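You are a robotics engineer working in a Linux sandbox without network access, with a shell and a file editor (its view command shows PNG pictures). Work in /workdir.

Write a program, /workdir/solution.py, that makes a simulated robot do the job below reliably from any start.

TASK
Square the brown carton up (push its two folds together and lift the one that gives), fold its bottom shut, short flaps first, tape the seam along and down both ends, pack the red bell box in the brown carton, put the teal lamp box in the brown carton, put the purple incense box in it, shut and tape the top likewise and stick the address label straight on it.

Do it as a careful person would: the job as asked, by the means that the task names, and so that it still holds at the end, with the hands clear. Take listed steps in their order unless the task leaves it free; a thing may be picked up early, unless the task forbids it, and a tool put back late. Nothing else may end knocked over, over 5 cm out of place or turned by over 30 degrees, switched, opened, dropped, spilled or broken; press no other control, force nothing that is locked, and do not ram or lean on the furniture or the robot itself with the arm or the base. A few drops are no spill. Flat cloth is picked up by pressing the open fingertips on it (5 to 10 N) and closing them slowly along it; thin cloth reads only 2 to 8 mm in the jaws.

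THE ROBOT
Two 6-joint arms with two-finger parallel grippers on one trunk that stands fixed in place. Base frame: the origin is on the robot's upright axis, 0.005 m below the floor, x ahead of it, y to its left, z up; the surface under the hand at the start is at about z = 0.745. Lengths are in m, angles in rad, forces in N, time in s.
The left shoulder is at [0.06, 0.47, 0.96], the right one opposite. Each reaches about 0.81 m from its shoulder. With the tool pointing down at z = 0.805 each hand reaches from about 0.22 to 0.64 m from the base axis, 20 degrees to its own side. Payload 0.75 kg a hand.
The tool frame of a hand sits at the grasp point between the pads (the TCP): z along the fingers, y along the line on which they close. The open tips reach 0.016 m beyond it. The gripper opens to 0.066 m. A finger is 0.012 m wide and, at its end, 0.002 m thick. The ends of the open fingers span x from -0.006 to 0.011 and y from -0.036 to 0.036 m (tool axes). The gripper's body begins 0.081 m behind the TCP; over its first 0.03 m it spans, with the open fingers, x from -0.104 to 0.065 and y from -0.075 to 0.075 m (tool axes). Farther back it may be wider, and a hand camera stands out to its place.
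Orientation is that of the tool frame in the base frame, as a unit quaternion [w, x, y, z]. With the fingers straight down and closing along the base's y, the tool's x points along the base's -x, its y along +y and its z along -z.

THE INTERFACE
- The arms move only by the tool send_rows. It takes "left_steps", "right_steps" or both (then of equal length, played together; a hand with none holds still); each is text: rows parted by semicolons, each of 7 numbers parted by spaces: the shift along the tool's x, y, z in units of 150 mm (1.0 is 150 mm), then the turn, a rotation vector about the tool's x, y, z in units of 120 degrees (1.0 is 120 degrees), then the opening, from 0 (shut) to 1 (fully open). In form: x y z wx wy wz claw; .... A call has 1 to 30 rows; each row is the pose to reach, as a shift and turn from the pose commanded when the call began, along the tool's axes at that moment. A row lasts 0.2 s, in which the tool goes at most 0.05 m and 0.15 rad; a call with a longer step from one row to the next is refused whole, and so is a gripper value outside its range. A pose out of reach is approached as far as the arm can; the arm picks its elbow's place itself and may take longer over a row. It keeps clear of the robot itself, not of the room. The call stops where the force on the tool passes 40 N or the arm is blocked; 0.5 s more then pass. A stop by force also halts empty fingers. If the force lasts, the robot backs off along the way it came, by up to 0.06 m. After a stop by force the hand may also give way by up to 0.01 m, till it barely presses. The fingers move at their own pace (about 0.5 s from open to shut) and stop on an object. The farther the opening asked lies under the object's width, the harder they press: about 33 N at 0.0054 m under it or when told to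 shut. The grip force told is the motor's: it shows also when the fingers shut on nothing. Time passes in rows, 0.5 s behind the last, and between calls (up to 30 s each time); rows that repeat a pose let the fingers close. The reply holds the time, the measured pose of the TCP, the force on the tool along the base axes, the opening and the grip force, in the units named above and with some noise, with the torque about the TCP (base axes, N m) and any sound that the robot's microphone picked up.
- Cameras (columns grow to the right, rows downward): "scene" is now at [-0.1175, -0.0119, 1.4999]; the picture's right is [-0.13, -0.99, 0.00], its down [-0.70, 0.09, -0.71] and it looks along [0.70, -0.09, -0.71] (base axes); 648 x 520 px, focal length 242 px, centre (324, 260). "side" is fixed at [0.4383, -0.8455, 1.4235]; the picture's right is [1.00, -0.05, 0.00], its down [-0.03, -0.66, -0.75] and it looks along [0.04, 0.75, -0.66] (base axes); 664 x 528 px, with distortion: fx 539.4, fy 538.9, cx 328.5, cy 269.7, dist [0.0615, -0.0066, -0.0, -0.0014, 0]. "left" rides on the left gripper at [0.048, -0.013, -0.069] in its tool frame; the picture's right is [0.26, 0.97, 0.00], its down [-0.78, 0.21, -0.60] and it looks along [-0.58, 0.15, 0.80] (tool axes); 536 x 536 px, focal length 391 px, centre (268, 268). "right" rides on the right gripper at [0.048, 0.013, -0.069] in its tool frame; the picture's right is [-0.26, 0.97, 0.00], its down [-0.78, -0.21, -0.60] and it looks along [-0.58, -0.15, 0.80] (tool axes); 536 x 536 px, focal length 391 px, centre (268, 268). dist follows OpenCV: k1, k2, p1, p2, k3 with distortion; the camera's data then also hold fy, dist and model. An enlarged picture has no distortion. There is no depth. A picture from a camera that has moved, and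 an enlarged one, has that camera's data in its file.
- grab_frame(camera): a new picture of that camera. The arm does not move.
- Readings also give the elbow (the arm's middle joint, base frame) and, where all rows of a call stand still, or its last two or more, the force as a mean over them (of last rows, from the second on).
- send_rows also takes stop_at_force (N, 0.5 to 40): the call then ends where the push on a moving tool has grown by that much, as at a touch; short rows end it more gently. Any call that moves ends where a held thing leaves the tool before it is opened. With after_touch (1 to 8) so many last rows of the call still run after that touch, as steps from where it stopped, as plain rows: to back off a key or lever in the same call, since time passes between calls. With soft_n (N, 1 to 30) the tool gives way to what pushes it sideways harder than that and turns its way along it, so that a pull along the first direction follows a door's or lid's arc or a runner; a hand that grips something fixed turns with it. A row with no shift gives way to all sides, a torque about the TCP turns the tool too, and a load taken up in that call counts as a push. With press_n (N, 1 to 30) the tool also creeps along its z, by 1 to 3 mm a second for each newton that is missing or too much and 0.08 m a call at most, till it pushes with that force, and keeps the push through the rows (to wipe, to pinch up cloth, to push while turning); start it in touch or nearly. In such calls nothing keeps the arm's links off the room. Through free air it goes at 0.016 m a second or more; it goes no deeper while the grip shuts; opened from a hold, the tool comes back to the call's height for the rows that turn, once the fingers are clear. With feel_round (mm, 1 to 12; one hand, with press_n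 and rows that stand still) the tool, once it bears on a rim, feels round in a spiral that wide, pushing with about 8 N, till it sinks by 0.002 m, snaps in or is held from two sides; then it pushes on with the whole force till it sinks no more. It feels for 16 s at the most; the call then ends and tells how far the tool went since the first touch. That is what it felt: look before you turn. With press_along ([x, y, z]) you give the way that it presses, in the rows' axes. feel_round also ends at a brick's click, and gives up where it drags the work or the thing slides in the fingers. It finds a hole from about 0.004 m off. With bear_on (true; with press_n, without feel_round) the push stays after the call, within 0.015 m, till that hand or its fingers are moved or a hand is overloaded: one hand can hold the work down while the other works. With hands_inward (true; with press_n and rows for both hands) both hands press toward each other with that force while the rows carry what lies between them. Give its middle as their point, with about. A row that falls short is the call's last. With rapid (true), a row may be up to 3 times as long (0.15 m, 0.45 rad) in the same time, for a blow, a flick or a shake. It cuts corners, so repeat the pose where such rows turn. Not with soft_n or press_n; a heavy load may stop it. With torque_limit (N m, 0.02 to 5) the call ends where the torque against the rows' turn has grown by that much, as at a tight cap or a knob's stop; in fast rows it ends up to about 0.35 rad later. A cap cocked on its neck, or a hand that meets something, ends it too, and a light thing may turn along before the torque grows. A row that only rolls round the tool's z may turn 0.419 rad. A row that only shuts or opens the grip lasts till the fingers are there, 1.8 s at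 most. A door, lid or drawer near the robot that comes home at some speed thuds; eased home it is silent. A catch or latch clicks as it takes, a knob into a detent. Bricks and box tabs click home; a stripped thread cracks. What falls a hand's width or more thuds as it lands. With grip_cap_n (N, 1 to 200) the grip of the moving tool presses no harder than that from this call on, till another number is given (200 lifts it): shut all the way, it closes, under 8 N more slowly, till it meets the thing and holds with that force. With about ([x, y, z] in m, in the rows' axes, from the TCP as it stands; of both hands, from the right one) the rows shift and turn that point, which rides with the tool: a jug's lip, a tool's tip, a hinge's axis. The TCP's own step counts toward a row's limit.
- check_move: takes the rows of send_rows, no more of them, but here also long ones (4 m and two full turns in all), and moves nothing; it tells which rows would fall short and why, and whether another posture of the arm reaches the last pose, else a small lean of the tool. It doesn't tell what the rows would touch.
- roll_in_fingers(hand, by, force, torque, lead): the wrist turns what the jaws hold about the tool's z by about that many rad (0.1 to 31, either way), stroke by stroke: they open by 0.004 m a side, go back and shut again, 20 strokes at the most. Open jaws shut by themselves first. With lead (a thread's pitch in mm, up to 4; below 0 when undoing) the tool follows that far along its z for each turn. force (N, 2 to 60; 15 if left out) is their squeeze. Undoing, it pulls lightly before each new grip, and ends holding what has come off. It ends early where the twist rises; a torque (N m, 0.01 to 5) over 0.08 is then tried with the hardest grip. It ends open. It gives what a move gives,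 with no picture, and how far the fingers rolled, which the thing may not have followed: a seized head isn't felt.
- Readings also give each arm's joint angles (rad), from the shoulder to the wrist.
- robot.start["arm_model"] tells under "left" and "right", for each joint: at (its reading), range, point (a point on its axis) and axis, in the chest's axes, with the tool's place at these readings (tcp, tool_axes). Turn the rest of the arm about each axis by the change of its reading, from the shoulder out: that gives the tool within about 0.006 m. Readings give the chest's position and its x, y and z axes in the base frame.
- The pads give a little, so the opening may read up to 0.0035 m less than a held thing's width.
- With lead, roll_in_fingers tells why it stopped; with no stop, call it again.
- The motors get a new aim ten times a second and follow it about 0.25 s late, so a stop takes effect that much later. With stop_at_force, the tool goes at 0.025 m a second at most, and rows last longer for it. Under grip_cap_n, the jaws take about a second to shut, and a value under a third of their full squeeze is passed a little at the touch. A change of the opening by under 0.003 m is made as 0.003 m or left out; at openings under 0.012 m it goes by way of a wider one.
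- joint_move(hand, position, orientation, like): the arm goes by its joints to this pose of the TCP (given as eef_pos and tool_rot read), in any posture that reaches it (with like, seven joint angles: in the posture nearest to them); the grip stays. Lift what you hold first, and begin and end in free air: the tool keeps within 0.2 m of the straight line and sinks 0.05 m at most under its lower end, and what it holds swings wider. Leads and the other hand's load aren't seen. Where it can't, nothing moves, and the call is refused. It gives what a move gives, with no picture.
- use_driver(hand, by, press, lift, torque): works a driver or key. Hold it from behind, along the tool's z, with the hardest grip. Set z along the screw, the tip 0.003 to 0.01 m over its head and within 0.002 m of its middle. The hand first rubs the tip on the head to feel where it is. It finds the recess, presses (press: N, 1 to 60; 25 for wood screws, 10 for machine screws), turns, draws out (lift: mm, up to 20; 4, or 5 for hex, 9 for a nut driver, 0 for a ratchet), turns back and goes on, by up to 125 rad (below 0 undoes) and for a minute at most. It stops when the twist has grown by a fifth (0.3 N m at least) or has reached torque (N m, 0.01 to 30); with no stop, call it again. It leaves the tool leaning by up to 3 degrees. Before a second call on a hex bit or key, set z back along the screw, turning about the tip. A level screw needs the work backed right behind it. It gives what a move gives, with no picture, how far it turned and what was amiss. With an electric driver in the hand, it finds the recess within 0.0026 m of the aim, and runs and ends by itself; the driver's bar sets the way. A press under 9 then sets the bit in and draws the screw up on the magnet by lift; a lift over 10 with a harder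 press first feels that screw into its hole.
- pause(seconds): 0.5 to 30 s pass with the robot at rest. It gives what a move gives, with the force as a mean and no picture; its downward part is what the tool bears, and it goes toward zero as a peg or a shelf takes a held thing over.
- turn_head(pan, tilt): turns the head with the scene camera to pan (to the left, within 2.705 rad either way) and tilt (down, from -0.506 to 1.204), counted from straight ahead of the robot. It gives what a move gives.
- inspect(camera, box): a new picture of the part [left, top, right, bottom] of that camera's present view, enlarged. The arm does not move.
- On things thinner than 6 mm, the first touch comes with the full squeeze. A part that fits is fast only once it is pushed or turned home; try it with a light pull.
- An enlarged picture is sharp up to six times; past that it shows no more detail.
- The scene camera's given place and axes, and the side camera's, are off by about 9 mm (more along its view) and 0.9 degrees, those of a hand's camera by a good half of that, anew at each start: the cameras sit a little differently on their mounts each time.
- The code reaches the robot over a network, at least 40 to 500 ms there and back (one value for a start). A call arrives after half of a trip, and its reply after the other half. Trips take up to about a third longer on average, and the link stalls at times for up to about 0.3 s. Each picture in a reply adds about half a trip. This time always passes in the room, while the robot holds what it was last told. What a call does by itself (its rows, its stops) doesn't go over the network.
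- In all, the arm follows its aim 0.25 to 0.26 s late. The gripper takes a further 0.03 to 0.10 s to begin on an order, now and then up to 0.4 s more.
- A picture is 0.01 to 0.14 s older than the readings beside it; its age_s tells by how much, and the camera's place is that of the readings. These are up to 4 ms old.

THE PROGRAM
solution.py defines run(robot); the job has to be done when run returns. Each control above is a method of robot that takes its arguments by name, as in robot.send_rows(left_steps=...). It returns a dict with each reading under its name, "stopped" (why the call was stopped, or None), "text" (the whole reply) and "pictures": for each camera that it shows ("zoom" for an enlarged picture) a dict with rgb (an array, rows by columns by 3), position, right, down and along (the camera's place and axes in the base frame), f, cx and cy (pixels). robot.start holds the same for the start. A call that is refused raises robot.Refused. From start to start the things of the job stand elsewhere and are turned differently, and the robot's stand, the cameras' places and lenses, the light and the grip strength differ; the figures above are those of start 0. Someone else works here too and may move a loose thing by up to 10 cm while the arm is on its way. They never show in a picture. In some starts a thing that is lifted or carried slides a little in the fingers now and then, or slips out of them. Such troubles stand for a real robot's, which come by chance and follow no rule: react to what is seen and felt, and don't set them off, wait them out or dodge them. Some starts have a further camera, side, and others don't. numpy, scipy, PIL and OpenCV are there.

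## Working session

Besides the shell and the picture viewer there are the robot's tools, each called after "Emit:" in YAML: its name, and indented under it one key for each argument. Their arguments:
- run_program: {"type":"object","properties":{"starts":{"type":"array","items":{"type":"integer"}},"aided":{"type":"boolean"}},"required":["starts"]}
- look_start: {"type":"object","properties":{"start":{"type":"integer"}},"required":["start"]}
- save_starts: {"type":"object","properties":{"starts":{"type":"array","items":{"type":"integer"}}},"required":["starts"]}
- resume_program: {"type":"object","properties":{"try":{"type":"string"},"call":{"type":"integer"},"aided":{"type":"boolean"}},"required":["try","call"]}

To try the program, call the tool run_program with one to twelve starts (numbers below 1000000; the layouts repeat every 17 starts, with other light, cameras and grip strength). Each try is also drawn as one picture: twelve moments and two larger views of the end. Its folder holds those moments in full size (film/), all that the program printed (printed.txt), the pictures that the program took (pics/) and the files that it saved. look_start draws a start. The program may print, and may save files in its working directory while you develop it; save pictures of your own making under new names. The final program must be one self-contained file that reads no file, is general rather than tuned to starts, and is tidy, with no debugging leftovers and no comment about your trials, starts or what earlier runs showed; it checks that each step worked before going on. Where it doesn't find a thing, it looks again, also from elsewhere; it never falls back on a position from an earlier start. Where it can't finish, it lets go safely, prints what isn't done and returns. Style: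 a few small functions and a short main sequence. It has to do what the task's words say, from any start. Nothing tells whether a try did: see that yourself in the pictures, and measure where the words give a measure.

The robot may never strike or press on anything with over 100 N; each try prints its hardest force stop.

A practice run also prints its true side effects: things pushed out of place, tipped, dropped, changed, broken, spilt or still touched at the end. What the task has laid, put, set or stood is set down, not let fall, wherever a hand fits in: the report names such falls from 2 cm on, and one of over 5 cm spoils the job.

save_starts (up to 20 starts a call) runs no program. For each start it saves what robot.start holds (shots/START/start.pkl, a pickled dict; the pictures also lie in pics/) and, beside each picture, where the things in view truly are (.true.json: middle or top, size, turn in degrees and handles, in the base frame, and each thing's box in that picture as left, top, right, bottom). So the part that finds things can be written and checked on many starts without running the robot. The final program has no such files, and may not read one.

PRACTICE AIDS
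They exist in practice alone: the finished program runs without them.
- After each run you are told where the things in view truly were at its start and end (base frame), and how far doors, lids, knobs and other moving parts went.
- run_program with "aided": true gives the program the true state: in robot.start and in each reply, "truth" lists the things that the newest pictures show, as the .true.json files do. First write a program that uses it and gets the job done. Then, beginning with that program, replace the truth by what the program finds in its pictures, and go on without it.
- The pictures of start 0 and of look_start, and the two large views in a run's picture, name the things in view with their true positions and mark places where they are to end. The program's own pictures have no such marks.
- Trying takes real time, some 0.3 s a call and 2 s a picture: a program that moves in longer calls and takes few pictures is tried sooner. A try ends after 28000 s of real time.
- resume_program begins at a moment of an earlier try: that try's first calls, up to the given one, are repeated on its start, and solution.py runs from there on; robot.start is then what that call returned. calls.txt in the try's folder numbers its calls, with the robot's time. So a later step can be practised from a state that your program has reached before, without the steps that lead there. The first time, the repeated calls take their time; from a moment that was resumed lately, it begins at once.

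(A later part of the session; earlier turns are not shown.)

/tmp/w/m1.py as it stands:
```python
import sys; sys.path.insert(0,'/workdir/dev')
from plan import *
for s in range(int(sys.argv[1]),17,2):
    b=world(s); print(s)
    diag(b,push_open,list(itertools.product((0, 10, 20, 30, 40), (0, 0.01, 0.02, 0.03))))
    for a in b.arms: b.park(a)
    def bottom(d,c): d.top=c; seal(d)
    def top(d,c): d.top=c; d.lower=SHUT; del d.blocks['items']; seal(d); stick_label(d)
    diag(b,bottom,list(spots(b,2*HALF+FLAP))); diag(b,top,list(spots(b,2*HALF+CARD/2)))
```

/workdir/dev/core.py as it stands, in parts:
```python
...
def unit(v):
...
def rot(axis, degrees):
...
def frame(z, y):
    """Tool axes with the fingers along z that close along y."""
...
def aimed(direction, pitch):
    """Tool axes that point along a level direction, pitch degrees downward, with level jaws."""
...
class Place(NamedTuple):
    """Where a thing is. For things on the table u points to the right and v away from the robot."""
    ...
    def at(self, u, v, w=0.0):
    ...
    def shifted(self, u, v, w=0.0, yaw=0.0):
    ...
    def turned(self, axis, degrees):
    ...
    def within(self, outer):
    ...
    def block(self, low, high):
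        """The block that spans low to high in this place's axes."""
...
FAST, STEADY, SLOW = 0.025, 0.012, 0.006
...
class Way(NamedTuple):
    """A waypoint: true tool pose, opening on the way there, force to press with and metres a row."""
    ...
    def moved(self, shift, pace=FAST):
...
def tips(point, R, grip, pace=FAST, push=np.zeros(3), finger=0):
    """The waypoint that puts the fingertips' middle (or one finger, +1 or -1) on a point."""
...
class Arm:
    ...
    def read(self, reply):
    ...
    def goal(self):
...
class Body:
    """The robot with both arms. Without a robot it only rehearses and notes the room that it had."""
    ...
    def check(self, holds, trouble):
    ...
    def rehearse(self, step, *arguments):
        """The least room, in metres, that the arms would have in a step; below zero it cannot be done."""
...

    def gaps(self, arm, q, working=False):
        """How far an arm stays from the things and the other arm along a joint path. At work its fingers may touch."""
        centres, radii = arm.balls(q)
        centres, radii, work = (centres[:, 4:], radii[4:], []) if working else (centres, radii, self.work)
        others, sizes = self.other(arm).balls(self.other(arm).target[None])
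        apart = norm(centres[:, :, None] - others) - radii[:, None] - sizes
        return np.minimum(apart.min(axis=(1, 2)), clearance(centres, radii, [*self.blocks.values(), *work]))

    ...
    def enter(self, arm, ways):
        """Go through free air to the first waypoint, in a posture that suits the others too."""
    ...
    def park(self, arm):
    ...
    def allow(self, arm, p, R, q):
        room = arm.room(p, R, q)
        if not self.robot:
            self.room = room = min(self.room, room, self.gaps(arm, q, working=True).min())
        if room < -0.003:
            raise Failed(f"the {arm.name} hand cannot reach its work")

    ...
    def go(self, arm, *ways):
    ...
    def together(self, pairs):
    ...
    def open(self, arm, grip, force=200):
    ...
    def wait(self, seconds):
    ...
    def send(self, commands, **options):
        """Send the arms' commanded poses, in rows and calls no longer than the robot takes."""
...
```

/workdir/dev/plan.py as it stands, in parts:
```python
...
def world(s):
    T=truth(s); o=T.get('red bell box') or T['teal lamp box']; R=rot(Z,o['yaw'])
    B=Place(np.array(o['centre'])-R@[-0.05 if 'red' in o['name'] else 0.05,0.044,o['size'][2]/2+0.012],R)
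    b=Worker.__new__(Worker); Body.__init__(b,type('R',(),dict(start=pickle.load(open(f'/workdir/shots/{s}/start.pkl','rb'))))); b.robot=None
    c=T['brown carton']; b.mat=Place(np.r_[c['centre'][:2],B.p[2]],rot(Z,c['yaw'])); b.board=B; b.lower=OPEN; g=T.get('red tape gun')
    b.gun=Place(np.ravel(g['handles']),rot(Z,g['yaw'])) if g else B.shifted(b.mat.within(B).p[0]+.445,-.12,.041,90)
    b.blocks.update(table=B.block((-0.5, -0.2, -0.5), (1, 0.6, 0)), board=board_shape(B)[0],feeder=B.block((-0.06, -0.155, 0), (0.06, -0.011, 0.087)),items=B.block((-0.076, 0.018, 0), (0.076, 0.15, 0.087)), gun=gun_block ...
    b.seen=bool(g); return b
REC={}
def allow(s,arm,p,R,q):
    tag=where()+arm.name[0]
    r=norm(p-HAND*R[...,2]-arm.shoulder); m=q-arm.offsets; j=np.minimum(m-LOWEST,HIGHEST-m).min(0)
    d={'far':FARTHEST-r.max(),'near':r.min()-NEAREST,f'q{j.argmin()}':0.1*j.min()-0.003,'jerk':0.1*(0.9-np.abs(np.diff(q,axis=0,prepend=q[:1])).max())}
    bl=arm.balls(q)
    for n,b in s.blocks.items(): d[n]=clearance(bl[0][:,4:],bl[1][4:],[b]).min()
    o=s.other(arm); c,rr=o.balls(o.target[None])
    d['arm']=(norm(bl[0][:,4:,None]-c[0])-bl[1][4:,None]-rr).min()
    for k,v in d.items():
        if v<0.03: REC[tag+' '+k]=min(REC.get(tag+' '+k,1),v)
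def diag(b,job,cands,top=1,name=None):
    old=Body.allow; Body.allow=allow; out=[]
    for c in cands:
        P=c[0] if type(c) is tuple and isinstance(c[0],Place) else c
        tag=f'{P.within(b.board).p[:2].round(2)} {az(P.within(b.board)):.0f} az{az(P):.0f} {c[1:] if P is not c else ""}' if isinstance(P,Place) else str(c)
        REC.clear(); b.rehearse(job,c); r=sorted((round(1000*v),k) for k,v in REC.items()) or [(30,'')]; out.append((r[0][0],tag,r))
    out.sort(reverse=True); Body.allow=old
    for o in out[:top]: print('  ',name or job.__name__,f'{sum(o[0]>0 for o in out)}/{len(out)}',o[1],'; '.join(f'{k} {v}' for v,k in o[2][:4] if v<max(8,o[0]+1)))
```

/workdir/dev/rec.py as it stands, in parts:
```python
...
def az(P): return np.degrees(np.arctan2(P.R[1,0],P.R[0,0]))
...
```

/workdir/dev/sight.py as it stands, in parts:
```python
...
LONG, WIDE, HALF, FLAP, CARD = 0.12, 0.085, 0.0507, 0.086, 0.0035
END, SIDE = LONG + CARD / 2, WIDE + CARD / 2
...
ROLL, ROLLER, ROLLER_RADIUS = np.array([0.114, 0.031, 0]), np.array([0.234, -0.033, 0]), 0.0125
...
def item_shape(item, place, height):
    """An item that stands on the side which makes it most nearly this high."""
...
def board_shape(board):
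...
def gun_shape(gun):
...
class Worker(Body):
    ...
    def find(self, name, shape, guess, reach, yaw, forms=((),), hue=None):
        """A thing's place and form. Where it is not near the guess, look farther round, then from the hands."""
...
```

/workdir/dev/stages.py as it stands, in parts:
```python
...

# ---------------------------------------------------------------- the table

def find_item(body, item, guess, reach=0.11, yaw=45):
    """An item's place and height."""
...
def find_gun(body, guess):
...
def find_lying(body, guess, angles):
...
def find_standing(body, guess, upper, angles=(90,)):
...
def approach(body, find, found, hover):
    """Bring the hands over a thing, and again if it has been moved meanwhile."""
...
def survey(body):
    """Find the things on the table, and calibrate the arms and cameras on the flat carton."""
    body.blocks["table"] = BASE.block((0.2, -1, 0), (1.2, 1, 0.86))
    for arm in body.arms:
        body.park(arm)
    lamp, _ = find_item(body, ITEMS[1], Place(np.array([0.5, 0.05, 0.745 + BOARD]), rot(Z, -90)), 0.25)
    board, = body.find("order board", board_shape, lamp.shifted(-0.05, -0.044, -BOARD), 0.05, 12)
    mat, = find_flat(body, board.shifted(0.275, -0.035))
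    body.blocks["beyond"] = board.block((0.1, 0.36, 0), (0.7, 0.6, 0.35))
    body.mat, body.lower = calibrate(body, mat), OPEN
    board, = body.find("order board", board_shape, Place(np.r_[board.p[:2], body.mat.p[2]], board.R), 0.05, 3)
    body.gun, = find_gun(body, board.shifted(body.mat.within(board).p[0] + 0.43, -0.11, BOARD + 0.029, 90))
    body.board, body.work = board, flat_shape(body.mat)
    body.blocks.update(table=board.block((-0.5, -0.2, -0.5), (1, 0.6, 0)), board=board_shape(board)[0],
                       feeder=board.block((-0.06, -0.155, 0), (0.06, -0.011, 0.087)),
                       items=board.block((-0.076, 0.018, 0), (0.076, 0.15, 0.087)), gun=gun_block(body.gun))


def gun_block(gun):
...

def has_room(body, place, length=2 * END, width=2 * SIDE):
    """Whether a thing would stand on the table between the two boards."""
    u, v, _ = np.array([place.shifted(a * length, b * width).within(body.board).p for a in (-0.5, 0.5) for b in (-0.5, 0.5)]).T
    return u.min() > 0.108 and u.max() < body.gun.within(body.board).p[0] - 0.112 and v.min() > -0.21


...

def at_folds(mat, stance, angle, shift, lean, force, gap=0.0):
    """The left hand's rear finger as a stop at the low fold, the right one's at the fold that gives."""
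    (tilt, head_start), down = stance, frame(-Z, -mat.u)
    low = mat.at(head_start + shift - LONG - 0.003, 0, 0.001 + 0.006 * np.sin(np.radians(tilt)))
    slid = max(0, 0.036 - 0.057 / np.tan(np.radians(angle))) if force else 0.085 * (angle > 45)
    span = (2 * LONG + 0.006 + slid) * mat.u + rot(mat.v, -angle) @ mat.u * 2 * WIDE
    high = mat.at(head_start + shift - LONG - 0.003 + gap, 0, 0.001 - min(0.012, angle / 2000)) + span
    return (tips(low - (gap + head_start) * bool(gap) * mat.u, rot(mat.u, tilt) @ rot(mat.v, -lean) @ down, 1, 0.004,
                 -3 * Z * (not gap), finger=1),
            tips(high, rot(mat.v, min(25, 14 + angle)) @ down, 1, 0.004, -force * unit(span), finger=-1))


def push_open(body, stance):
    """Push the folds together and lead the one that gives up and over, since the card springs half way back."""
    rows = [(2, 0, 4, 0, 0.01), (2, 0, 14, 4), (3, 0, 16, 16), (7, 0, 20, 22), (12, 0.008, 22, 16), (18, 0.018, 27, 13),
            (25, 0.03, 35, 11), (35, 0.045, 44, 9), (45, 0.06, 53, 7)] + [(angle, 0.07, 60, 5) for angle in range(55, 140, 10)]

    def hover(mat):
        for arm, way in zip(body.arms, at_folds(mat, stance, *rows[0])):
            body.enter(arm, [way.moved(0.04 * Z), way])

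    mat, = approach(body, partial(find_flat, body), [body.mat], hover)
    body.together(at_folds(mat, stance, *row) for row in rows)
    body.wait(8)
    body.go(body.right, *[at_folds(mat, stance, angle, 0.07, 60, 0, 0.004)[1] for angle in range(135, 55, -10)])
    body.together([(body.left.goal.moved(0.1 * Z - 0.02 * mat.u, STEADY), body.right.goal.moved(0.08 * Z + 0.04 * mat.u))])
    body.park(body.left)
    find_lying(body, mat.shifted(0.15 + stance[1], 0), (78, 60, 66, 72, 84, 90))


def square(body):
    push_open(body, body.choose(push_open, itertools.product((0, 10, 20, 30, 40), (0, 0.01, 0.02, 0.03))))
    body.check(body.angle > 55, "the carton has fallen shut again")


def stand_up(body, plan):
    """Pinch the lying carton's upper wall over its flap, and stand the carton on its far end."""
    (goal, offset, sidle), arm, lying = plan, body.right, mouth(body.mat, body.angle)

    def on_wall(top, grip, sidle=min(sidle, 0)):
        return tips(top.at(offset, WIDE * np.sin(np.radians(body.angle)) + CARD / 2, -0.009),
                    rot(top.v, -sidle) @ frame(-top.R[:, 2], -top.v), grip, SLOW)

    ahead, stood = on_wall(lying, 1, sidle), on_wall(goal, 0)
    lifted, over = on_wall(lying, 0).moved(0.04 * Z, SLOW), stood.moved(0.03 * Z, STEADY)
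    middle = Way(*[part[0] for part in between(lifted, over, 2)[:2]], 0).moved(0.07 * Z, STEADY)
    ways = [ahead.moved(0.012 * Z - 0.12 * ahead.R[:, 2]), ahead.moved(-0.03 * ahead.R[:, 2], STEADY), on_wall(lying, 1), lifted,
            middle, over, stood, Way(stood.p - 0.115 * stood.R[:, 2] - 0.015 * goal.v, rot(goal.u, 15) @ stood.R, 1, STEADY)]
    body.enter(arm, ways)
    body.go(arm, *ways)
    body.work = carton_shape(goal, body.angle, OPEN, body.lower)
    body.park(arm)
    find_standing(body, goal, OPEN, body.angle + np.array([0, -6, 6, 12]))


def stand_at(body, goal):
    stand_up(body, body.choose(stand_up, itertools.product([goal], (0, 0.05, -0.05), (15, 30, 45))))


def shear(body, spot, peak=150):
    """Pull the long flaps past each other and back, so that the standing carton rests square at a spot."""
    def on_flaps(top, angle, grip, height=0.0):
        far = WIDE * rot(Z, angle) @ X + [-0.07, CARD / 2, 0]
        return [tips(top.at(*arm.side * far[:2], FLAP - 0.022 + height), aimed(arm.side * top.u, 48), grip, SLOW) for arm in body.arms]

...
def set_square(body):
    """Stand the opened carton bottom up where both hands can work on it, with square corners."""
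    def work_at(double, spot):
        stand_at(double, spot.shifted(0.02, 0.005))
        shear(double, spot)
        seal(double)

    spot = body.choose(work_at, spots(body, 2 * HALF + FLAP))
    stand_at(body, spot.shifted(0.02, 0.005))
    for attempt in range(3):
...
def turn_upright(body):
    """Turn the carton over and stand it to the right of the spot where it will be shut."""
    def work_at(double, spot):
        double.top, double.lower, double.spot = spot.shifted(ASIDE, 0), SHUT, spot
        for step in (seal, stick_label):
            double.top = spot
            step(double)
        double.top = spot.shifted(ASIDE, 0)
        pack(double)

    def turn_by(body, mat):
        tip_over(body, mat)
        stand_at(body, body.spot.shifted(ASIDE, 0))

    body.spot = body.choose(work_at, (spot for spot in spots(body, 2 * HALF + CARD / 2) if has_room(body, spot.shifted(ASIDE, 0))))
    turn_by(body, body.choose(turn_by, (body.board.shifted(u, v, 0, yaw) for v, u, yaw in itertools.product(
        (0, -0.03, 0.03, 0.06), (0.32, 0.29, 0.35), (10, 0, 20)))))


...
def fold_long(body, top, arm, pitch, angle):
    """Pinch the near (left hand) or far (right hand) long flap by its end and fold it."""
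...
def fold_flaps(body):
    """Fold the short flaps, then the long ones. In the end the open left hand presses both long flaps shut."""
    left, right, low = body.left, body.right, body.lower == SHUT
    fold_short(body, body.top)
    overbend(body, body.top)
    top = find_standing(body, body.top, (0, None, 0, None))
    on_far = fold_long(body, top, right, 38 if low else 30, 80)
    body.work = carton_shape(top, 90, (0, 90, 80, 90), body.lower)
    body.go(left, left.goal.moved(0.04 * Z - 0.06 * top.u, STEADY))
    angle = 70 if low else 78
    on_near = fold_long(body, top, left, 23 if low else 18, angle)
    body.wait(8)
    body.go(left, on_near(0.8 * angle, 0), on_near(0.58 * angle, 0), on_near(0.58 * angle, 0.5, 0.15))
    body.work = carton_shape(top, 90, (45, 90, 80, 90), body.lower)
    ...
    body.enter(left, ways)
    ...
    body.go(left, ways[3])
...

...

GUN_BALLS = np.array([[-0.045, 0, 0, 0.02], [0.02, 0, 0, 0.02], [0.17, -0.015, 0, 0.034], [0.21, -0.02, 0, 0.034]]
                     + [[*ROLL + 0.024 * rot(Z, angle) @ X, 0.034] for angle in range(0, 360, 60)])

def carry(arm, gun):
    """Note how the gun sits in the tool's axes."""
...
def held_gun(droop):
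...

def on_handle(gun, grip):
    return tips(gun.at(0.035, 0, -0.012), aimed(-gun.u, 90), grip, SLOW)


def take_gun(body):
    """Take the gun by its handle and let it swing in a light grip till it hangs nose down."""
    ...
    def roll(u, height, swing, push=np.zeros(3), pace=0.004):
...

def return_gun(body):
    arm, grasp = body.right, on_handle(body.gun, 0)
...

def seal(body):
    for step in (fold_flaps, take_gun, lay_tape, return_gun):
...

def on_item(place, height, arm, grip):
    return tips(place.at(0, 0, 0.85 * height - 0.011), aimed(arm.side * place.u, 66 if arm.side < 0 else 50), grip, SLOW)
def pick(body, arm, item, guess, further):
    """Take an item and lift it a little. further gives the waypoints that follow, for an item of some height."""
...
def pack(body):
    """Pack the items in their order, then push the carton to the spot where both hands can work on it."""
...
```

```bash
cd /workdir && python3 - <<'E'
s=open('/workdir/dev/core.py').read()
s=s.replace('''    def gaps(self, arm''','''    def best(self, step, options):
        return step(self, self.choose(step, options))

    def gaps(self, arm''')
open('/workdir/dev/core.py','w').write(s)
s=open('/workdir/dev/stages.py').read()
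def rep(a,b,cnt=1):
    global s
    assert s.count(a)>=1,a
    s=s.replace(a,b)
rep('''table=board.block((-0.5, -0.2, -0.5), (1, 0.6, 0)), board=board_shape(board)[0],''','''table=board.block((-0.5, -0.2, -0.5), (1, 0.6, -0.008)), board=board_shape(board)[0],''')
a=s.index('def has_room'); b=s.index('# ------',a)
s=s[:a]+'''def has_room(body, top):
    """Whether the carton would stand on the table between the two boards."""
    corners = np.array([top.at(u, v) for u in (-END, END) for v in (-SIDE, SIDE)])
    u, v, _ = ((corners - body.board.p) @ body.board.R).T
    return 0.108 < u.min() and u.max() < body.gun.within(body.board).p[0] - 0.112 and v.min() > -0.22 and corners[:, 0].min() > 0.2


def spots(body, height):
    """Places for the standing carton's opening, slantwise before the robot, where both hands reach round it best."""
    for u, v, heading in sorted(itertools.product((0.27, 0.295, 0.32), (-0.09, -0.065, -0.04, -0.01), (-68, -64, -72, -60, -76)),
                                key=lambda spot: spot[0] + abs(spot[1] + 0.06) + abs(spot[2] + 67) / 200):
        spot = Place(body.board.at(u, v, height), rot(Z, heading))
        if has_room(body, spot):
            yield spot


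'''+s[b:]
a=s.index('def at_folds'); b=s.index('def push_open')
s=s[:a]+'''def at_folds(mat, stance, angle, shift, lean, force, gap=0.0):
    """The left hand's rear finger as a stop at the low fold, the right one's at the fold that gives."""
    (tilt, head_start), down = stance, frame(-Z, -mat.u)
    low = mat.at(max(head_start + shift, 0) - LONG - 0.003, -tilt / 2000, 0.001)
    slid = max(0, 0.036 - 0.057 / np.tan(np.radians(angle))) if force else 0.085 * (angle > 45)
    span = (2 * LONG + 0.006 + slid) * mat.u + rot(mat.v, -angle) @ mat.u * 2 * WIDE - min(0.012, angle / 2000) * Z
    stop = low - (gap + max(head_start, 0)) * bool(gap) * mat.u + tilt / 10000 * Z
    return (tips(stop, rot(mat.v, -max(lean, -400 * head_start)) @ rot(mat.u, tilt) @ down, 1, 0.004, -3 * Z * (not gap), finger=1),
            tips(low + span + gap * mat.u, rot(mat.v, min(25, 13 + angle)) @ down, 1, 0.004, -force * unit(span), finger=-1))


'''+s[b:]
rep('''    push_open(body, body.choose(push_open, itertools.product((0, 10, 20, 30, 40), (0, 0.01, 0.02, 0.03))))''','''    body.best(push_open, itertools.product((0, 10, 20, 30, 40), (0, 0.01, -0.015, 0.02, -0.03, 0.03, -0.045)))''')
rep('''    stand_up(body, body.choose(stand_up, itertools.product([goal], (0, 0.05, -0.05), (15, 30, 45))))''','''    body.best(stand_up, itertools.product([goal], (0, 0.05, -0.05), (15, 30, -15, 45, -30)))''')
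rep('''    turn_by(body, body.choose(turn_by, (body.board.shifted(u, v, 0, yaw) for v, u, yaw in itertools.product(
        (0, -0.03, 0.03, 0.06), (0.32, 0.29, 0.35), (10, 0, 20)))))''','''    body.best(turn_by, [body.board.shifted(u, v, 0, yaw) for v, u, yaw in itertools.product((0, -0.04, 0.04), (0.32, 0.28), (10, 0, 20))])''')
rep('''    on_far = fold_long(body, top, right, 38 if low else 30, 80)''','''    on_far = body.best(lambda body, pitch: fold_long(body, top, body.right, pitch, 80), (38, 30, 46, 54))''')
rep('''+ [[*ROLL + 0.024 * rot(Z, angle) @ X, 0.034]''','''+ [[*ROLL + 0.022 * rot(Z, angle) @ X, 0.032]''')
a=s.index('def take_gun'); b=s.index('def return_gun')
s=s[:a]+'''def lift_gun(body, twist):
    arm = body.right

    def hover(gun):
        grasp = on_handle(gun, twist, 0.8)
        body.enter(arm, [grasp.moved(0.06 * Z), grasp])

    gun, = approach(body, partial(find_gun, body), [body.gun], hover)
    del body.blocks["gun"]
    body.go(arm, on_handle(gun, twist, 0.8), on_handle(gun, twist, 0))
    carry(arm, held_gun(0))
    body.go(arm, arm.goal.moved(0.06 * Z, SLOW), arm.goal.moved(0.2 * Z, STEADY))
    carry(arm, held_gun(25))


def take_gun(body):
    """Take the gun by its handle and let it swing in a light grip till it hangs nose down."""
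    arm = body.right
    body.best(lift_gun, TWISTS)
    body.enter(arm, [tips(np.r_[body.top.at(0.25, 0)[:2], 1.15], aimed(body.top.v, -10), 0)])
    body.send({arm: [arm.aim] * 10}, grip_cap_n=8)
    body.send({arm: [arm.aim] * 5}, grip_cap_n=200)
    body.check(arm.width > 0.012, "the tape gun is not in the hand")
    side, = body.find("tape gun in the hand", lambda side: gun_shape(side.turned(X, -90)),
                      (arm.pose @ held_gun(-10)).turned(X, 90), 0.02, 12)
    carry(arm, side.turned(X, -90).within(arm.pose))


def rolling(body, u, height, swing, push=(0, 0), pace=0.004):
    """The roller in the seam's plane, with the gun's nose swung toward the carton's right end."""
    top, gun = body.top, body.right.gun
    R = rot(top.v, -swing) @ frame(-top.v, top.u) @ gun.R.T
    return Way(top.at(u, 0, height + CARD / 2) - R @ gun.at(*ROLLER), R, 0, pace, push[0] * top.u + push[1] * Z)


def draw_tape(body, part, rips, *rows):
    """Roll along a part of the carton and listen for the tape that is drawn off the roll."""
    body.heard = []
    body.go(body.right, *[rolling(body, *row) for row in rows])
    body.check(body.heard.count("rip") >= rips, f"no tape was drawn along the {part}")


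def tape_left_end(body, stance):
    """The left hand presses on the far flap, clear of the gun, while the roller goes down the left end."""
    (u, yaw, pitch), top = stance, body.top
    press = tips(top.at(u, 0.066, 0.004), aimed(rot(Z, -yaw) @ top.u, pitch) @ rot(Z, -30), 0, SLOW, -13 * Z)
    above = press.moved(0.03 * Z + 0.01 * (top.v - top.u))
    body.enter(body.left, [above, press])
    body.go(body.left, press)
    draw_tape(body, "left end", 2, (-WALL, -0.003, 66, (8, 0)), (-WALL, -0.046, 66, (8, 0)), (-WALL - 0.012, -0.04, 66))
    body.go(body.left, above)
    body.park(body.left)


def lay_tape(body):
    """Lay one strip up the right end, along the seam and down the left end, while the left hand holds the flaps."""
    left, right = body.arms
    body.go(right, rolling(body, 0.22, 0.04, -20, pace=FAST), rolling(body, WALL + 0.02, -0.04, -63, pace=STEADY))
    draw_tape(body, "right end", 2, (WALL, -0.046, -63), (WALL, -0.046, -63, (-8, 0)), (WALL, -0.004, -67, (-8, 0)),
              (WALL + 0.005, 0.02, -60))
    draw_tape(body, "seam", 4, (0.118, 0.022, -8, (0, 0), STEADY), (0.118, ROLLER_RADIUS, -8, (0, -9)), (0, ROLLER_RADIUS, -8, (0, -9)))
    body.go(left, left.goal.moved(0.04 * Z - 0.03 * body.top.u))
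    body.park(left)
    draw_tape(body, "seam", 4, (-0.118, ROLLER_RADIUS, -8, (0, -9)), (-END, 0.022, 0), (-WALL, 0.022, 35, (0, 0), STEADY),
              (-WALL - 0.008, 0.002, 66, (0, 0), STEADY))
    body.best(tape_left_end, itertools.product((-0.07, -0.085), (35, 43, 27), (38, 30)))
    body.go(right, rolling(body, -WALL - 0.04, 0.02, 30, pace=STEADY), rolling(body, -WALL - 0.04, 0.09, 0, pace=STEADY))


def lower_gun(body, twist):
    arm, grasp = body.right, on_handle(body.gun, twist, 0)
    body.enter(arm, [grasp.moved(0.2 * Z), grasp])
    arm.load = np.zeros((0, 4))
    body.go(arm, grasp.moved(0.08 * Z, STEADY), grasp)
    arm.weight = 0.0
    body.go(arm, grasp._replace(grip=0.8).moved(0.1 * Z, STEADY))


def return_gun(body):
    carry(body.right, held_gun(25))
    body.best(lower_gun, TWISTS)
    body.gun, = find_gun(body, body.gun)
    body.blocks["gun"] = gun_block(body.gun)
    find_standing(body, body.top, (90, None, 90, None))


'''+s[s.index('def seal'):]
rep('''def on_handle(gun, grip):
    return tips(gun.at(0.035, 0, -0.012), aimed(-gun.u, 90), grip, SLOW)''','''def on_handle(gun, twist, grip):
    return tips(gun.at(0.035, 0, -0.012), rot(Z, twist) @ aimed(-gun.u, 90), grip, SLOW)''')
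rep('''GUN_BALLS = np''','''WALL, TWISTS = END + ROLLER_RADIUS, (0, 6, -6, 12, -12)
GUN_BALLS = np''')
open('/workdir/dev/stages.py','w').write(s)
s=open('/workdir/dev/plan.py').read()
rep("(1, 0.6, 0))","(1, 0.6, -0.008))")
rep('''        if v<0.03: REC[tag+' '+k]=min(REC.get(tag+' '+k,1),v)''','''        if v<0.03: s.rec={**s.rec,tag+' '+k:min(s.rec.get(tag+' '+k,1),v)}
    s.room=min(s.room,min(d.values()))
def choose(self,step,options):
    best,widest=None,-9
    for o in options:
        room=self.rehearse(step,o)
        if room>widest: best,widest=o,room
        if widest>.012: break
    return best
def where():
    f=sys._getframe()
    while f and not('stages' in f.f_code.co_filename and f.f_code.co_name[0]!='<' and f.f_code.co_name not in('draw_tape','approach')): f=f.f_back
    return f'{f.f_code.co_name}:{f.f_lineno}' if f else ''
''')
a=s.index('def diag')
s=s[:a]+'''def diag(b,job,cands,top=1,name=None):
    t=time.time(); rooms=[]
    for c in cands:
        rooms.append(b.rehearse(job,c))
        if rooms[-1]>.012: break
    t=time.time()-t; old=Body.allow,Body.choose; Body.allow,Body.choose=allow,choose; out=[]; b.rec={}
    for c in [cands[i] for i in np.argsort(rooms)[::-1][:top]] if max(rooms)>-.003 else cands[:40]:
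        P=c[0] if type(c) is tuple and isinstance(c[0],Place) else c
        tag=f'{P.within(b.board).p[:2].round(3)} az{az(P):.0f} {c[1:] if P is not c else ""}' if isinstance(P,Place) else str(c)
        ds=[]; b.rehearse(lambda d,c:(ds.append(d),job(d,c)),c); r=sorted((round(1000*v),k) for k,v in ds[0].rec.items()) or [(30,'')]; out.append((r[0][0],tag,r))
    out.sort(reverse=True); Body.allow,Body.choose=old
    for o in out[:top]: print('  ',name or job.__name__,f'{sum(r>0 for r in rooms)}/{len(rooms)} {t:.0f}s',o[1],'; '.join(f'{k} {v}' for v,k in o[2][:3] if v<max(6,o[0]+1)))
'''
open('/workdir/dev/plan.py','w').write(s)
E
cd /tmp/w && sed -i 's/(0, 0.01, 0.02, 0.03)/(0, 0.01, -0.015, 0.02, -0.03, 0.03, -0.045)/' m1.py; export OMP_NUM_THREADS=1 OPENBLAS_NUM_THREADS=1; time (python3 m1.py 0 > a0 & python3 m1.py 1 > a1; wait); cat a0 a1
```

```text
0
   push_open 4/35 0s (10, 0) push_open:103l board 3; push_open:103l feeder 4
   bottom 1/1 0s [ 0.27  -0.065] az-68  fold_long:249r q4 13; fold_long:250r q4 13
   top 17/60 8s [ 0.32  -0.065] az-72  lay_tape:357r q4 10; lay_tape:357r table 10; tape_left_end:348r platform 10
2
   push_open 1/35 0s (20, -0.015) push_open:103l board 0; push_open:103l q1 2; push_open:103l feeder 5
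   bottom 2/60 2s [ 0.295 -0.09 ] az-72  tape_left_end:347l arm 7
   top 10/60 3s [ 0.32 -0.09] az-68  lay_tape:357r table 10
4
   push_open 6/35 1s (10, -0.015) push_open:103l board 9
   bottom 1/1 0s [ 0.27  -0.065] az-68  fold_long:249r q4 13; fold_long:250r q4 13
   top 22/57 6s [ 0.32 -0.04] az-72  lay_tape:357r table 10
6
   push_open 0/35 0s (20, 0.01) push_open:103l feeder -6; push_open:103l board -1; push_open:103r gun 2
   bottom 4/13 1s [ 0.295 -0.065] az-72  fold_long:249r q4 13; fold_long:250r q4 13; tape_left_end:347l arm 13
   top 22/48 6s [ 0.32  -0.065] az-68  lay_tape:357r table 10
8
   push_open 1/35 0s (20, 0) push_open:103l board 4; push_open:103l feeder 4
   bottom 3/4 0s [ 0.27  -0.065] az-72  fold_long:249r q4 15; fold_long:250r q4 15; tape_left_end:347l arm 15
   top 18/57 6s [ 0.295 -0.04 ] az-64  lay_tape:357r table 10
10
   push_open 5/35 1s (0, -0.015) push_open:103l board 4
   bottom 1/1 0s [ 0.27  -0.065] az-68  fold_long:249r q4 12; fold_long:250r q4 12
   top 23/57 8s [ 0.295 -0.04 ] az-72  lay_tape:357r table 10
12
   push_open 1/35 0s (20, -0.045) push_open:103l q1 4
   bottom 1/1 0s [ 0.27  -0.065] az-68  fold_long:249r q4 14; fold_long:250r q4 14
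   top 10/48 5s [ 0.27 -0.01] az-68  lay_tape:357r table 10
14
   push_open 4/35 0s (20, 0) push_open:103l board 4; push_open:103l feeder 5
   bottom 4/13 1s [ 0.295 -0.065] az-72  tape_left_end:347l arm 13
   top 23/45 7s [ 0.295 -0.065] az-68  lay_tape:357r table 10
16
   push_open 4/35 0s (10, 0.01) push_open:103l q1 1; hover:100l far 4; push_open:103l far 4
   bottom 1/1 0s [ 0.27  -0.065] az-68  fold_long:249r q4 15; fold_long:250r q4 15
   top 3/37 4s [ 0.295 -0.01 ] az-76  tape_left_end:348r arm 5
1
   push_open 9/35 1s (10, 0) push_open:103l feeder 10
   bottom 1/1 0s [ 0.27  -0.065] az-68  fold_long:249r q4 14; fold_long:250r q4 14
   top 13/51 6s [ 0.32 -0.01] az-72  lay_tape:357r table 10
3
   push_open 4/35 0s (10, 0) push_open:103l board 8
   bottom 7/13 1s [ 0.295 -0.065] az-72  tape_left_end:347l arm 13; tape_left_end:348r arm 13
   top 20/51 6s [ 0.32 -0.04] az-68  lay_tape:357r table 10
5
   push_open 0/35 0s (10, 0.01) push_open:103l feeder -1; push_open:103l items -1; push_open:103l board 2
   bottom 1/1 0s [ 0.27  -0.065] az-68  hover:304r q5 14; lift_gun:308r q5 14; lift_gun:310r q5 14
   top 33/57 8s [ 0.32 -0.04] az-72  lay_tape:357r table 10
7
   push_open 0/35 0s (10, 0.01) push_open:103l feeder -4; push_open:103l board 0; push_open:103r gun 2
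   bottom 4/6 1s [ 0.27 -0.09] az-68  fold_long:249r q4 16; fold_long:250r q4 16; hover:304r q5 16
   top 19/60 7s [ 0.295 -0.065] az-68  lay_tape:357r table 10
9
   push_open 8/35 1s (20, 0) push_open:103l board 9
   bottom 7/45 2s [ 0.32  -0.065] az-72  tape_left_end:347l arm 8
   top 12/45 4s [ 0.295 -0.065] az-68  lay_tape:357r table 10
11
   push_open 0/35 0s (10, 0.01) push_open:103r gun -3; push_open:103l feeder -1; push_open:103l q1 -1
   bottom 5/45 4s [ 0.27  -0.065] az-72  hover:304r q5 4; lift_gun:308r q5 4; lift_gun:310r platform 4
   top 7/45 4s [ 0.27 -0.01] az-76  hover:304r q5 4; lift_gun:308r q5 4; lift_gun:310r platform 4
13
   push_open 0/35 0s (20, -0.015) push_open:103l q1 -4; push_open:103l items -3; push_open:103l board -2
   bottom 1/1 0s [ 0.27  -0.065] az-68  fold_long:249r q4 13; fold_long:250r q4 13
   top 5/54 5s [ 0.295 -0.04 ] az-72  tape_left_end:348r platform 4
15
   push_open 0/35 0s (20, -0.03) push_open:103l feeder -15; push_open:103l items -7; push_open:106l feeder -6
   bottom 5/16 1s [ 0.27 -0.09] az-72  fold_long:249r q4 12; fold_long:250r q4 12
   top 7/57 4s [ 0.295 -0.09 ] az-72  lay_tape:357r table 10
real	1m6.462s
user	2m5.615s
sys	0m1.346s
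```

```bash
cd /workdir && cat > dev/ed.py <<'E'
class Ed:
    def __init__(s,name): s.path=f'/workdir/dev/{name}.py'; s.s=open(s.path).read()
    def __enter__(s): return s
    def __exit__(s,t,*a):
        if not t: open(s.path,'w').write(s.s)
    def __call__(s,a,b):
        assert a in s.s,a
        s.s=s.s.replace(a,b)
    def span(s,a,b,new):
        i=s.s.index(a); j=s.s.index(b,i+1) if b else len(s.s); s.s=s.s[:i]+new+s.s[j:]
E
cd dev && python3 - <<'E'
from ed import Ed
with Ed('core') as e:
    e('''            self.room = room = min(self.room, room, self.gaps(arm, q, working=True).min())''','''            gap = self.gaps(arm, q, working=True).min()
            self.room = room = min(self.room, room, max(gap, gap / 4))''')
with Ed('stages') as e:
    e('(1, 0.6, -0.008)','(1, 0.6, -0.011)')
    e.span('def at_folds','def stand_up','''def at_folds(mat, stance, angle, shift, lean, force, gap=0.0):
    """The left hand's rear finger as a stop at the low fold, the right one's at the fold that gives."""
    (tilt, head_start), down = stance, frame(-Z, -mat.u)
    low = mat.at(max(head_start + shift, 0) - LONG - 0.003, -tilt / 1000, 0.001)
    slid = max(0, 0.041 - 0.053 / np.tan(np.radians(angle))) if force else 0.085 * (angle > 45)
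    span = (2 * LONG + 0.006 + slid) * mat.u + rot(mat.v, -angle) @ mat.u * 2 * WIDE - min(0.012, 0.002 + angle / 2000) * Z
    stop = low - (gap + max(head_start, 0)) * bool(gap) * mat.u + tilt / 10000 * Z
    return (tips(stop, rot(mat.v, -max(lean, -400 * head_start)) @ rot(mat.u, tilt) @ down, 1, 0.004, -3 * Z * (not gap), finger=1),
            tips(low + span + gap * mat.u, rot(mat.v, min(25, 13 + angle / 2)) @ down, 1, 0.004, -force * unit(span), finger=-1))


def push_open(body, stance):
    """Push the folds together and lead the one that gives up and over, since the card springs half way back."""
    rows = [(2, 0, 6, 0, 0.01), (2, 0, 14, 4), (3, 0, 16, 16), (7, 0.003, 19, 22), (12, 0.008, 22, 16), (18, 0.015, 27, 13),
            (25, 0.025, 35, 11), (35, 0.035, 44, 9), (45, 0.045, 54, 7)] + [(angle, 0.045, 54, 5) for angle in range(55, 140, 10)]

    def hover(mat):
        for arm, way in zip(body.arms, at_folds(mat, stance, *rows[0])):
            body.enter(arm, [way.moved(0.04 * Z), way])

    mat, = approach(body, partial(find_flat, body), [body.mat], hover)
    body.together(at_folds(mat, stance, *row) for row in rows)
    body.wait(8)
    body.go(body.right, *[at_folds(mat, stance, angle, 0.045, 54, 0, 0.004)[1] for angle in range(135, 55, -10)])
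    body.together([(body.left.goal.moved(0.1 * Z - 0.01 * mat.u, STEADY), body.right.goal.moved(0.08 * Z + 0.04 * mat.u))])
    body.park(body.left)
    find_lying(body, mat.shifted(0.13 + stance[1], 0), (78, 60, 66, 72, 84, 90))


def square(body):
    body.best(push_open, itertools.product((0, 10, 20, 30), (0, 0.01, -0.015, 0.02, -0.03, -0.045)))
    body.check(body.angle > 55, "the carton has fallen shut again")


''')
with Ed('plan') as e: e('-0.008))','-0.011))')
E
cat > /tmp/w/m1.py <<'E'
import sys; sys.path.insert(0,'/workdir/dev')
from plan import *
for s in range(int(sys.argv[1]),17,2):
    b=world(s); print(s)
    diag(b,push_open,list(itertools.product((0, 10, 20, 30), (0, 0.01, -0.015, 0.02, -0.03, -0.045))))
    try: square(b)
    except Failed: b.mat=b.mat.shifted(.13,0); b.angle=78; b.park(b.left)
    def bottom(d,spot): stand_at(d, spot.shifted(0.02, 0.005)); shear(d, spot); seal(d)
    def packing(d,c): d.top=c.shifted(ASIDE,0); d.spot=c; d.lower=SHUT; d.park(d.right); pack(d); seal(d)
    diag(b,bottom,list(spots(b,2*HALF+FLAP))); diag(b,packing,[c for c in spots(b,2*HALF+CARD/2) if has_room(b,c.shifted(ASIDE,0))])
E
cd /tmp/w; export OMP_NUM_THREADS=1 OPENBLAS_NUM_THREADS=1; time (python3 m1.py 0 > a0 & python3 m1.py 1 > a1; wait); cat a0 a1
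```

```text
0
   push_open 4/24 0s (10, 0) push_open:103l feeder 4; push_open:103l items 4
   bottom 1/1 0s [ 0.27  -0.065] az-68  fold_long:249r q4 13; fold_long:250r q4 13
   packing 0/60 11s [ 0.32 -0.04] az-72  pack:449r gun 0; pack:450r gun 0
2
   push_open 2/24 0s (20, 0.01) push_open:103l q1 5; push_open:103r gun 5
   bottom 0/60 5s [ 0.27 -0.09] az-68  shear:151l far -10; shear:152l far -10; fold_long:249r q4 -1
   packing 0/60 6s [ 0.32 -0.09] az-72  pack:449r gun 0; pack:450r gun 0
4
   push_open 4/7 0s (10, 0) push_open:103l q1 13
   bottom 1/1 0s [ 0.27  -0.065] az-68  fold_long:249r q4 13; fold_long:250r q4 13
   packing 1/57 9s [ 0.27 -0.04] az-64  tape_left_end:348r feeder 1; pick:410l feeder 2; lay_tape:365r feeder 5
6
   push_open 0/24 0s (20, 0.01) push_open:106l feeder -2; push_open:103l feeder -1; push_open:103r gun 3
   bottom 2/48 4s [ 0.27  -0.065] az-68  shear:151l far 4; shear:152l far 4
   packing 3/35 6s [ 0.295 -0.04 ] az-64  pack:450r gun 5; pick:407l q1 5
8
   push_open 4/24 0s (10, 0) push_open:103l feeder 3; push_open:103l items 3; push_open:103l q1 3
   bottom 3/57 3s [ 0.27 -0.09] az-68  shear:151l far 10; shear:152l far 10
   packing 0/57 9s [ 0.295 -0.065] az-68  pack:449r gun -1; pack:450r gun -1
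10
   push_open 4/24 0s (0, 0) push_open:103l q1 9
   bottom 2/6 1s [ 0.27 -0.09] az-68  fold_long:249r q4 15; fold_long:250r q4 15
   packing 2/57 10s [ 0.27 -0.04] az-64  tape_left_end:348r feeder 2; pack:449r gun 3; pack:450r gun 3
12
   push_open 0/24 0s (20, -0.045) push_open:103l jerk -1
   bottom 6/48 5s [ 0.27  -0.065] az-64  stand_up:129r platform 6; stand_up:130r platform 6
   packing 9/48 7s [ 0.27 -0.01] az-68  pick:410l feeder 10
14
   push_open 6/24 0s (20, 0) push_open:103l feeder 6
   bottom 2/45 4s [ 0.27  -0.065] az-68  fold_long:249r q4 8; fold_long:250r q4 8
   packing 0/45 0s [ 0.32 -0.04] az-76  pick:407l q1 -22; hover:403l far -19; pick:410l q1 -17
16
   push_open 6/24 0s (20, 0) push_open:103l board 8
   bottom 2/37 4s [ 0.27  -0.065] az-68  stand_up:130r platform 1
   packing 4/37 6s [ 0.27 -0.01] az-72  tape_left_end:348r feeder 1; pick:410l feeder 2; lay_tape:365r feeder 5
1
   push_open 4/7 0s (10, 0) push_open:103l board 12
   bottom 2/5 1s [ 0.295 -0.065] az-68  fold_long:249r q4 13; fold_long:250r q4 13; stand_up:130r platform 13
   packing 8/51 8s [ 0.295 -0.04 ] az-64  pack:449r gun 7; pack:450r gun 7
3
   push_open 4/24 0s (10, 0) push_open:103l items 8
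   bottom 7/27 3s [ 0.295 -0.09 ] az-72  tape_left_end:347l arm 18
   packing 5/51 8s [ 0.27  -0.065] az-64  tape_left_end:348r platform 6
5
   push_open 0/24 0s (10, 0.01) push_open:103l items -4; push_open:103l feeder 2; push_open:106l feeder 2
   bottom 1/1 0s [ 0.27  -0.065] az-68  hover:304r q5 14; lift_gun:308r q5 14; lift_gun:310r q5 14
   packing 0/38 6s [ 0.295 -0.065] az-68  pack:449r gun 0; pack:450r gun 0; tape_left_end:348r platform 4
7
   push_open 0/24 0s (10, 0.01) push_open:106l feeder -2; push_open:103l feeder -1; push_open:103r gun 3
   bottom 2/6 1s [ 0.27 -0.09] az-68  stand_up:130r far 14
   packing 0/44 6s [ 0.295 -0.09 ] az-76  lay_tape:357r q4 0; pack:449r gun 0; pack:450r gun 0
9
   push_open 7/24 1s (10, 0) push_open:103l feeder 10
   bottom 0/45 4s [ 0.27  -0.065] az-72  shear:151l far 0; shear:152l far 0; stand_up:130r far 1
   packing 0/45 0s [ 0.32 -0.04] az-76  hover:403l far -32; pick:407l far -30; pick:407l q1 -22
11
   push_open 0/24 0s (10, 0.01) push_open:103r gun -1; push_open:103l feeder 0; push_open:106l feeder 2
   bottom 2/45 4s [ 0.27  -0.065] az-72  hover:304r q5 4; lift_gun:308r q5 4; lift_gun:310r platform 4
   packing 0/36 0s [ 0.295 -0.065] az-76  pick:410l far -8; lay_tape:357r q4 -6; pick:407l q1 -3
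13
   push_open 2/24 0s (20, 0.01) push_open:103l q1 0; push_open:103r gun 4
   bottom 5/54 3s [ 0.27 -0.09] az-68  shear:151l far 11; shear:152l far 11
   packing 0/54 8s [ 0.32  -0.065] az-76  lay_tape:357r q4 0; pack:449r gun 0; pack:450r gun 0
15
   push_open 0/24 0s (20, 0.01) push_open:103l q1 -16; hover:100l q1 -10; hover:100l far -6
   bottom 0/57 3s [ 0.27 -0.09] az-64  shear:151l far -10; shear:152l far -10; fold_long:249r q4 2
   packing 0/57 6s [ 0.295 -0.09 ] az-72  pack:449r gun 0; pack:450r gun 0
real	2m1.926s
user	3m36.264s
sys	0m1.454s
```

```bash
cd /workdir/dev && python3 - <<'E'
from ed import Ed
with Ed('stages') as e:
    e('''    (tilt, head_start), down = stance''','''    (tilt, head_start, least_lean), down = stance''')
    e('max(lean, -400 * head_start)','max(lean, least_lean)')
    e('-tilt / 1000, 0.001)','-min(0.035, tilt / 800), 0.001)')
    e('itertools.product((0, 10, 20, 30), (0, 0.01, -0.015, 0.02, -0.03, -0.045))','itertools.product(range(0, 40, 7), (0, 0.01, -0.015, 0.018, -0.03, -0.045), (0, 13, 20))')
    e('FLAP - 0.022 + height), aimed(arm.side * top.u, 48)','FLAP - 0.016 + height), aimed(arm.side * top.u, 46 - 4 * arm.side)')
    e('''    body.blocks.update(table=board.block((-0.5, -0.2, -0.5), (1, 0.6, -0.011)), board=board_shape(board)[0],
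                       feeder=board.block((-0.06, -0.155, 0), (0.06, -0.011, 0.087)),
                       items=board.block((-0.076, 0.018, 0), (0.076, 0.15, 0.087)), gun=gun_block(body.gun))
''','''    body.blocks.update(table=board.block((-0.5, -0.2, -0.5), (1, 0.6, -0.011)), board=board_shape(board)[0],
                       feeder=board.block((-0.06, -0.155, 0), (0.06, -0.011, 0.087)), gun=gun_block(body.gun))
    for item in ITEMS:
        body.blocks[item], = item_shape(item, *find_item(body, item, board.shifted(0, 0.08, BOARD)))
''')
    e.span('def on_item','# ------','''def pick(body, arm, item, guess, grasps, further):
    """Take an item by the best of some grasps (quarter turn, twist, pitch) and go on through further waypoints."""
    def plan(found, grasp):
        (place, height), (quarter, twist, pitch) = found, grasp
        length, width, _ = 2 * item_shape(item, *found)[0][2]
        bite = Place(np.array([(0.025 - length / 2) * bool(twist), 0, 0.85 * height - 0.011]), np.eye(3))
        held = place.turned(Z, quarter * (length == width)) @ bite
        way = tips(held.p, rot(Z, twist) @ aimed(arm.side * held.u, pitch), 1, SLOW)
        return [way.moved(0.05 * Z), way, *further(way._replace(grip=0), bite, pitch, height)]

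    def follow(body, ways):
        body.enter(getattr(body, arm.name), ways)
        body.go(getattr(body, arm.name), *ways)

    def hover(*found):
        chosen[:] = body.choose(lambda double, grasp: follow(double, plan(found, grasp)), grasps)
        body.enter(arm, plan(found, chosen))

    find, chosen = partial(find_item, body, item), []
    ways = plan(approach(body, find, find(guess), hover), chosen)
    body.go(arm, *ways[:2])
    body.open(arm, 0, 12)
    body.check(arm.width > 0.025, f"the {item.name} is not in the hand")
    body.go(arm, *ways[2:])


def pass_on(body, item, relay):
    """The left hand brings an item from the board to where the right hand reaches it."""
    def further(grasp, bite, pitch, _):
        down = tips((relay @ bite).p, aimed(relay.u, pitch), 0, SLOW)
        return [grasp.moved(0.09 * Z, STEADY), down.moved(0.1 * Z, STEADY), down, down._replace(grip=1).moved(0.06 * Z, STEADY)]

    middle, axes, half = body.blocks.pop(item)
    pick(body, body.left, item, Place(middle - half[2] * Z, axes), list(itertools.product((0, 90), (0, 15, 28, 38), (60, 50, 42, 35))), further)
    body.park(body.left)


def put_in(body, item, relay):
    """The right hand sets an item down in the carton, leaning so that the item comes to stand near a long wall."""
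    top = body.top

    def further(grasp, bite, pitch, height):
        R = rot(top.u, item.lean) @ aimed(-top.u, pitch)
        down = tips(top.at(item.slot, 0.104 * R[:, 2] @ top.v + 0.004 * np.sign(item.lean), bite.p[2] + 0.017 - 2 * HALF), R, 0, SLOW)
        free = down._replace(grip=min(1, (2 * item_shape(item, top, height)[0][2][1] + 0.009) / JAWS))
        return [grasp.moved(0.21 * Z, STEADY), down.moved(0.2 * Z, STEADY), down.moved(0.04 * Z, STEADY), down,
                free.moved(0.05 * Z, SLOW), free.moved(0.17 * Z, STEADY)]

    pick(body, body.right, item, relay, [(0, 0, 66), (0, 0, 70), (0, 0, 62)], further)
    body.park(body.right)


def relay_place(body):
    return body.top.shifted(-0.235, 0, body.board.p[2] - body.top.p[2])


def push_home(body):
    """Push the carton by its right end to the spot where both hands can work on it."""
    ways = [tips(top.at(END + gap, 0, -0.014), aimed(-top.u, 38), 1, SLOW)
            for top, gap in [(body.top, 0.02), (body.top, 0.005), (body.spot, 0.001), (body.spot, 0.04)]]
    body.enter(body.right, ways)
    body.go(body.right, *ways)
    find_standing(body, body.spot, OPEN)


def pack(body):
    for item in ITEMS:
        pass_on(body, item, relay_place(body))
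        put_in(body, item, relay_place(body))
        find_standing(body, body.top, OPEN)
    push_home(body)


''')
    e.span('    def work_at(double, spot):\n        double.top, double.lower','    def turn_by','''    def work_at(double, spot):
        double.top, double.lower, double.spot = spot.shifted(ASIDE, 0), SHUT, spot
        double.park(double.right)
        for step in (pack, seal, stick_label):
            step(double)

''')
with Ed('plan') as e:
    e("items=B.block((-0.076, 0.018, 0), (0.076, 0.15, 0.087)), ","")
    e("    b.seen=","    for it,c in zip(ITEMS,[(-.05,.044),(.05,.044),(0,.129)]): b.blocks[it],=item_shape(it,B.shifted(*c,BOARD),it.size[2])\n    b.seen=")
    e("d[n]=clear","d[n if type(n) is str else n.name[:4]]=clear")
    e("f.f_code.co_name not in('draw_tape','approach')","f.f_code.co_name not in('draw_tape','approach','pick','hover')")
E
cd /tmp/w; sed -i 's/itertools.product((0, 10, 20, 30), (0, 0.01, -0.015, 0.02, -0.03, -0.045))/itertools.product(range(0, 40, 7), (0, 0.01, -0.015, 0.018, -0.03, -0.045), (0, 13, 20))/' m1.py; export OMP_NUM_THREADS=1 OPENBLAS_NUM_THREADS=1; time (python3 m1.py 0 > a0 & python3 m1.py 1 > a1; wait); cat a0 a1 | grep -v " 1/1 " | sed 's/push_open://g; s/  */ /g'
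```

```text
0
 push_open 12/108 2s (14, 0, 13) 104l feeder 5
 packing 17/60 29s [ 0.32 -0.01] az-68 pass_on:427l feeder 4
2
 push_open 13/108 2s (14, 0, 13) 104l q1 9
 bottom 0/60 5s [ 0.27 -0.09] az-68 fold_long:248r q4 -1; fold_long:249r q4 -1
 packing 10/60 21s [ 0.32 -0.09] az-72 pass_on:427l feeder 4
4
 push_open 2/2 0s (0, 0, 13) 104l board 13; 104l q1 13
 packing 22/57 26s [ 0.32 -0.01] az-72 pass_on:427l feeder 4; tape_left_end:346l arm 5; tape_left_end:347r arm 5
6
 push_open 0/108 2s (21, 0.01, 0) 104l feeder -1; 107l feeder -1; 104r gun 2
 bottom 5/48 5s [ 0.27 -0.065] az-72 tape_left_end:346l arm 10
 packing 8/35 16s [ 0.295 -0.04 ] az-64 pass_on:427l feeder 4
8
 push_open 6/108 2s (14, 0, 13) 104l feeder 4
 bottom 4/6 1s [ 0.27 -0.09] az-68 fold_long:248r q4 12; fold_long:249r q4 12
 packing 18/57 23s [ 0.32 -0.09] az-72 pass_on:427l feeder 4
10
 push_open 2/2 0s (0, 0, 13) 104l board 12
 packing 25/57 23s [ 0.32 -0.01] az-68 pass_on:427l feeder 4; fold_short:226l far 5
12
 push_open 10/108 1s (21, -0.03, 20) 104l q1 11
 bottom 14/48 6s [ 0.27 -0.065] az-72 stand_up:130r platform 5; stand_up:131r platform 5
 packing 4/48 21s [ 0.295 -0.01 ] az-68 pass_on:427l feeder 4
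14
 push_open 13/108 2s (21, 0, 13) 104l feeder 6
 bottom 5/45 6s [ 0.27 -0.065] az-72 tape_left_end:346l arm 10
 packing 16/45 22s [ 0.32 -0.01] az-68 pass_on:427l feeder 4
16
 push_open 20/46 1s (14, 0.018, 0) 104l q1 12
 bottom 8/37 5s [ 0.27 -0.065] az-68 stand_up:131r platform 1
 packing 4/37 16s [ 0.295 -0.01 ] az-76 pass_on:427l feeder 4; tape_left_end:347r arm 5
1
 push_open 2/2 0s (0, 0, 13) 104l board 12
 bottom 2/5 1s [ 0.295 -0.065] az-68 fold_long:248r q4 13; fold_long:249r q4 13; stand_up:131r platform 13
 packing 22/51 29s [ 0.32 -0.01] az-72 pass_on:427l feeder 4
3
 push_open 19/108 2s (7, 0, 13) 104l board 11; 104l feeder 11
 bottom 8/27 4s [ 0.295 -0.09 ] az-72 tape_left_end:346l arm 18
 packing 25/51 27s [ 0.32 -0.01] az-72 pass_on:427l feeder 4; tape_left_end:347r arm 5
5
 push_open 1/108 2s (7, 0.01, 0) 104l feeder 1; 107l feeder 1; 104r gun 4
 packing 18/38 18s [ 0.295 -0.01 ] az-64 pass_on:427l feeder 4
7
 push_open 0/108 2s (0, 0.01, 0) 104l feeder -2; 107l feeder -2; 104r gun 4
 bottom 2/6 1s [ 0.27 -0.09] az-68 stand_up:131r far 14
 packing 12/44 18s [ 0.32 -0.065] az-76 pass_on:427l feeder 4
9
 push_open 28/108 2s (14, 0, 13) 104l board 10
 bottom 4/45 5s [ 0.295 -0.065] az-72 tape_left_end:346l arm 3; shear:152l far 4; shear:153l far 4
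 packing 8/45 18s [ 0.32 -0.04] az-72 pass_on:427l feeder 4; pass_on:427l q1 5
11
 push_open 0/108 1s (14, 0.01, 0) 104l feeder -1; 104r gun 0; 107l feeder 1
 bottom 4/45 5s [ 0.295 -0.065] az-76 lift_gun:305r q5 4; lift_gun:307r q5 4; lift_gun:309r platform 4
 packing 3/36 15s [ 0.27 -0.065] az-72 lift_gun:305r q5 4; lift_gun:307r q5 4; lift_gun:309r platform 4
13
 push_open 5/108 1s (21, 0, 13) 104l feeder 5
 packing 5/54 22s [ 0.295 -0.01 ] az-72 pass_on:427l feeder 4; fold_short:226l far 5; tape_left_end:347r arm 5
15
 push_open 1/108 1s (21, 0, 13) 104l q1 5
 bottom 1/57 3s [ 0.27 -0.09] az-64 fold_long:248r q4 2; fold_long:249r q4 2
 packing 0/57 27s [ 0.295 -0.065] az-64 pass_on:427l q1 -1; pass_on:427l feeder 4
real	4m20.029s
user	7m50.653s
sys	0m4.447s
```

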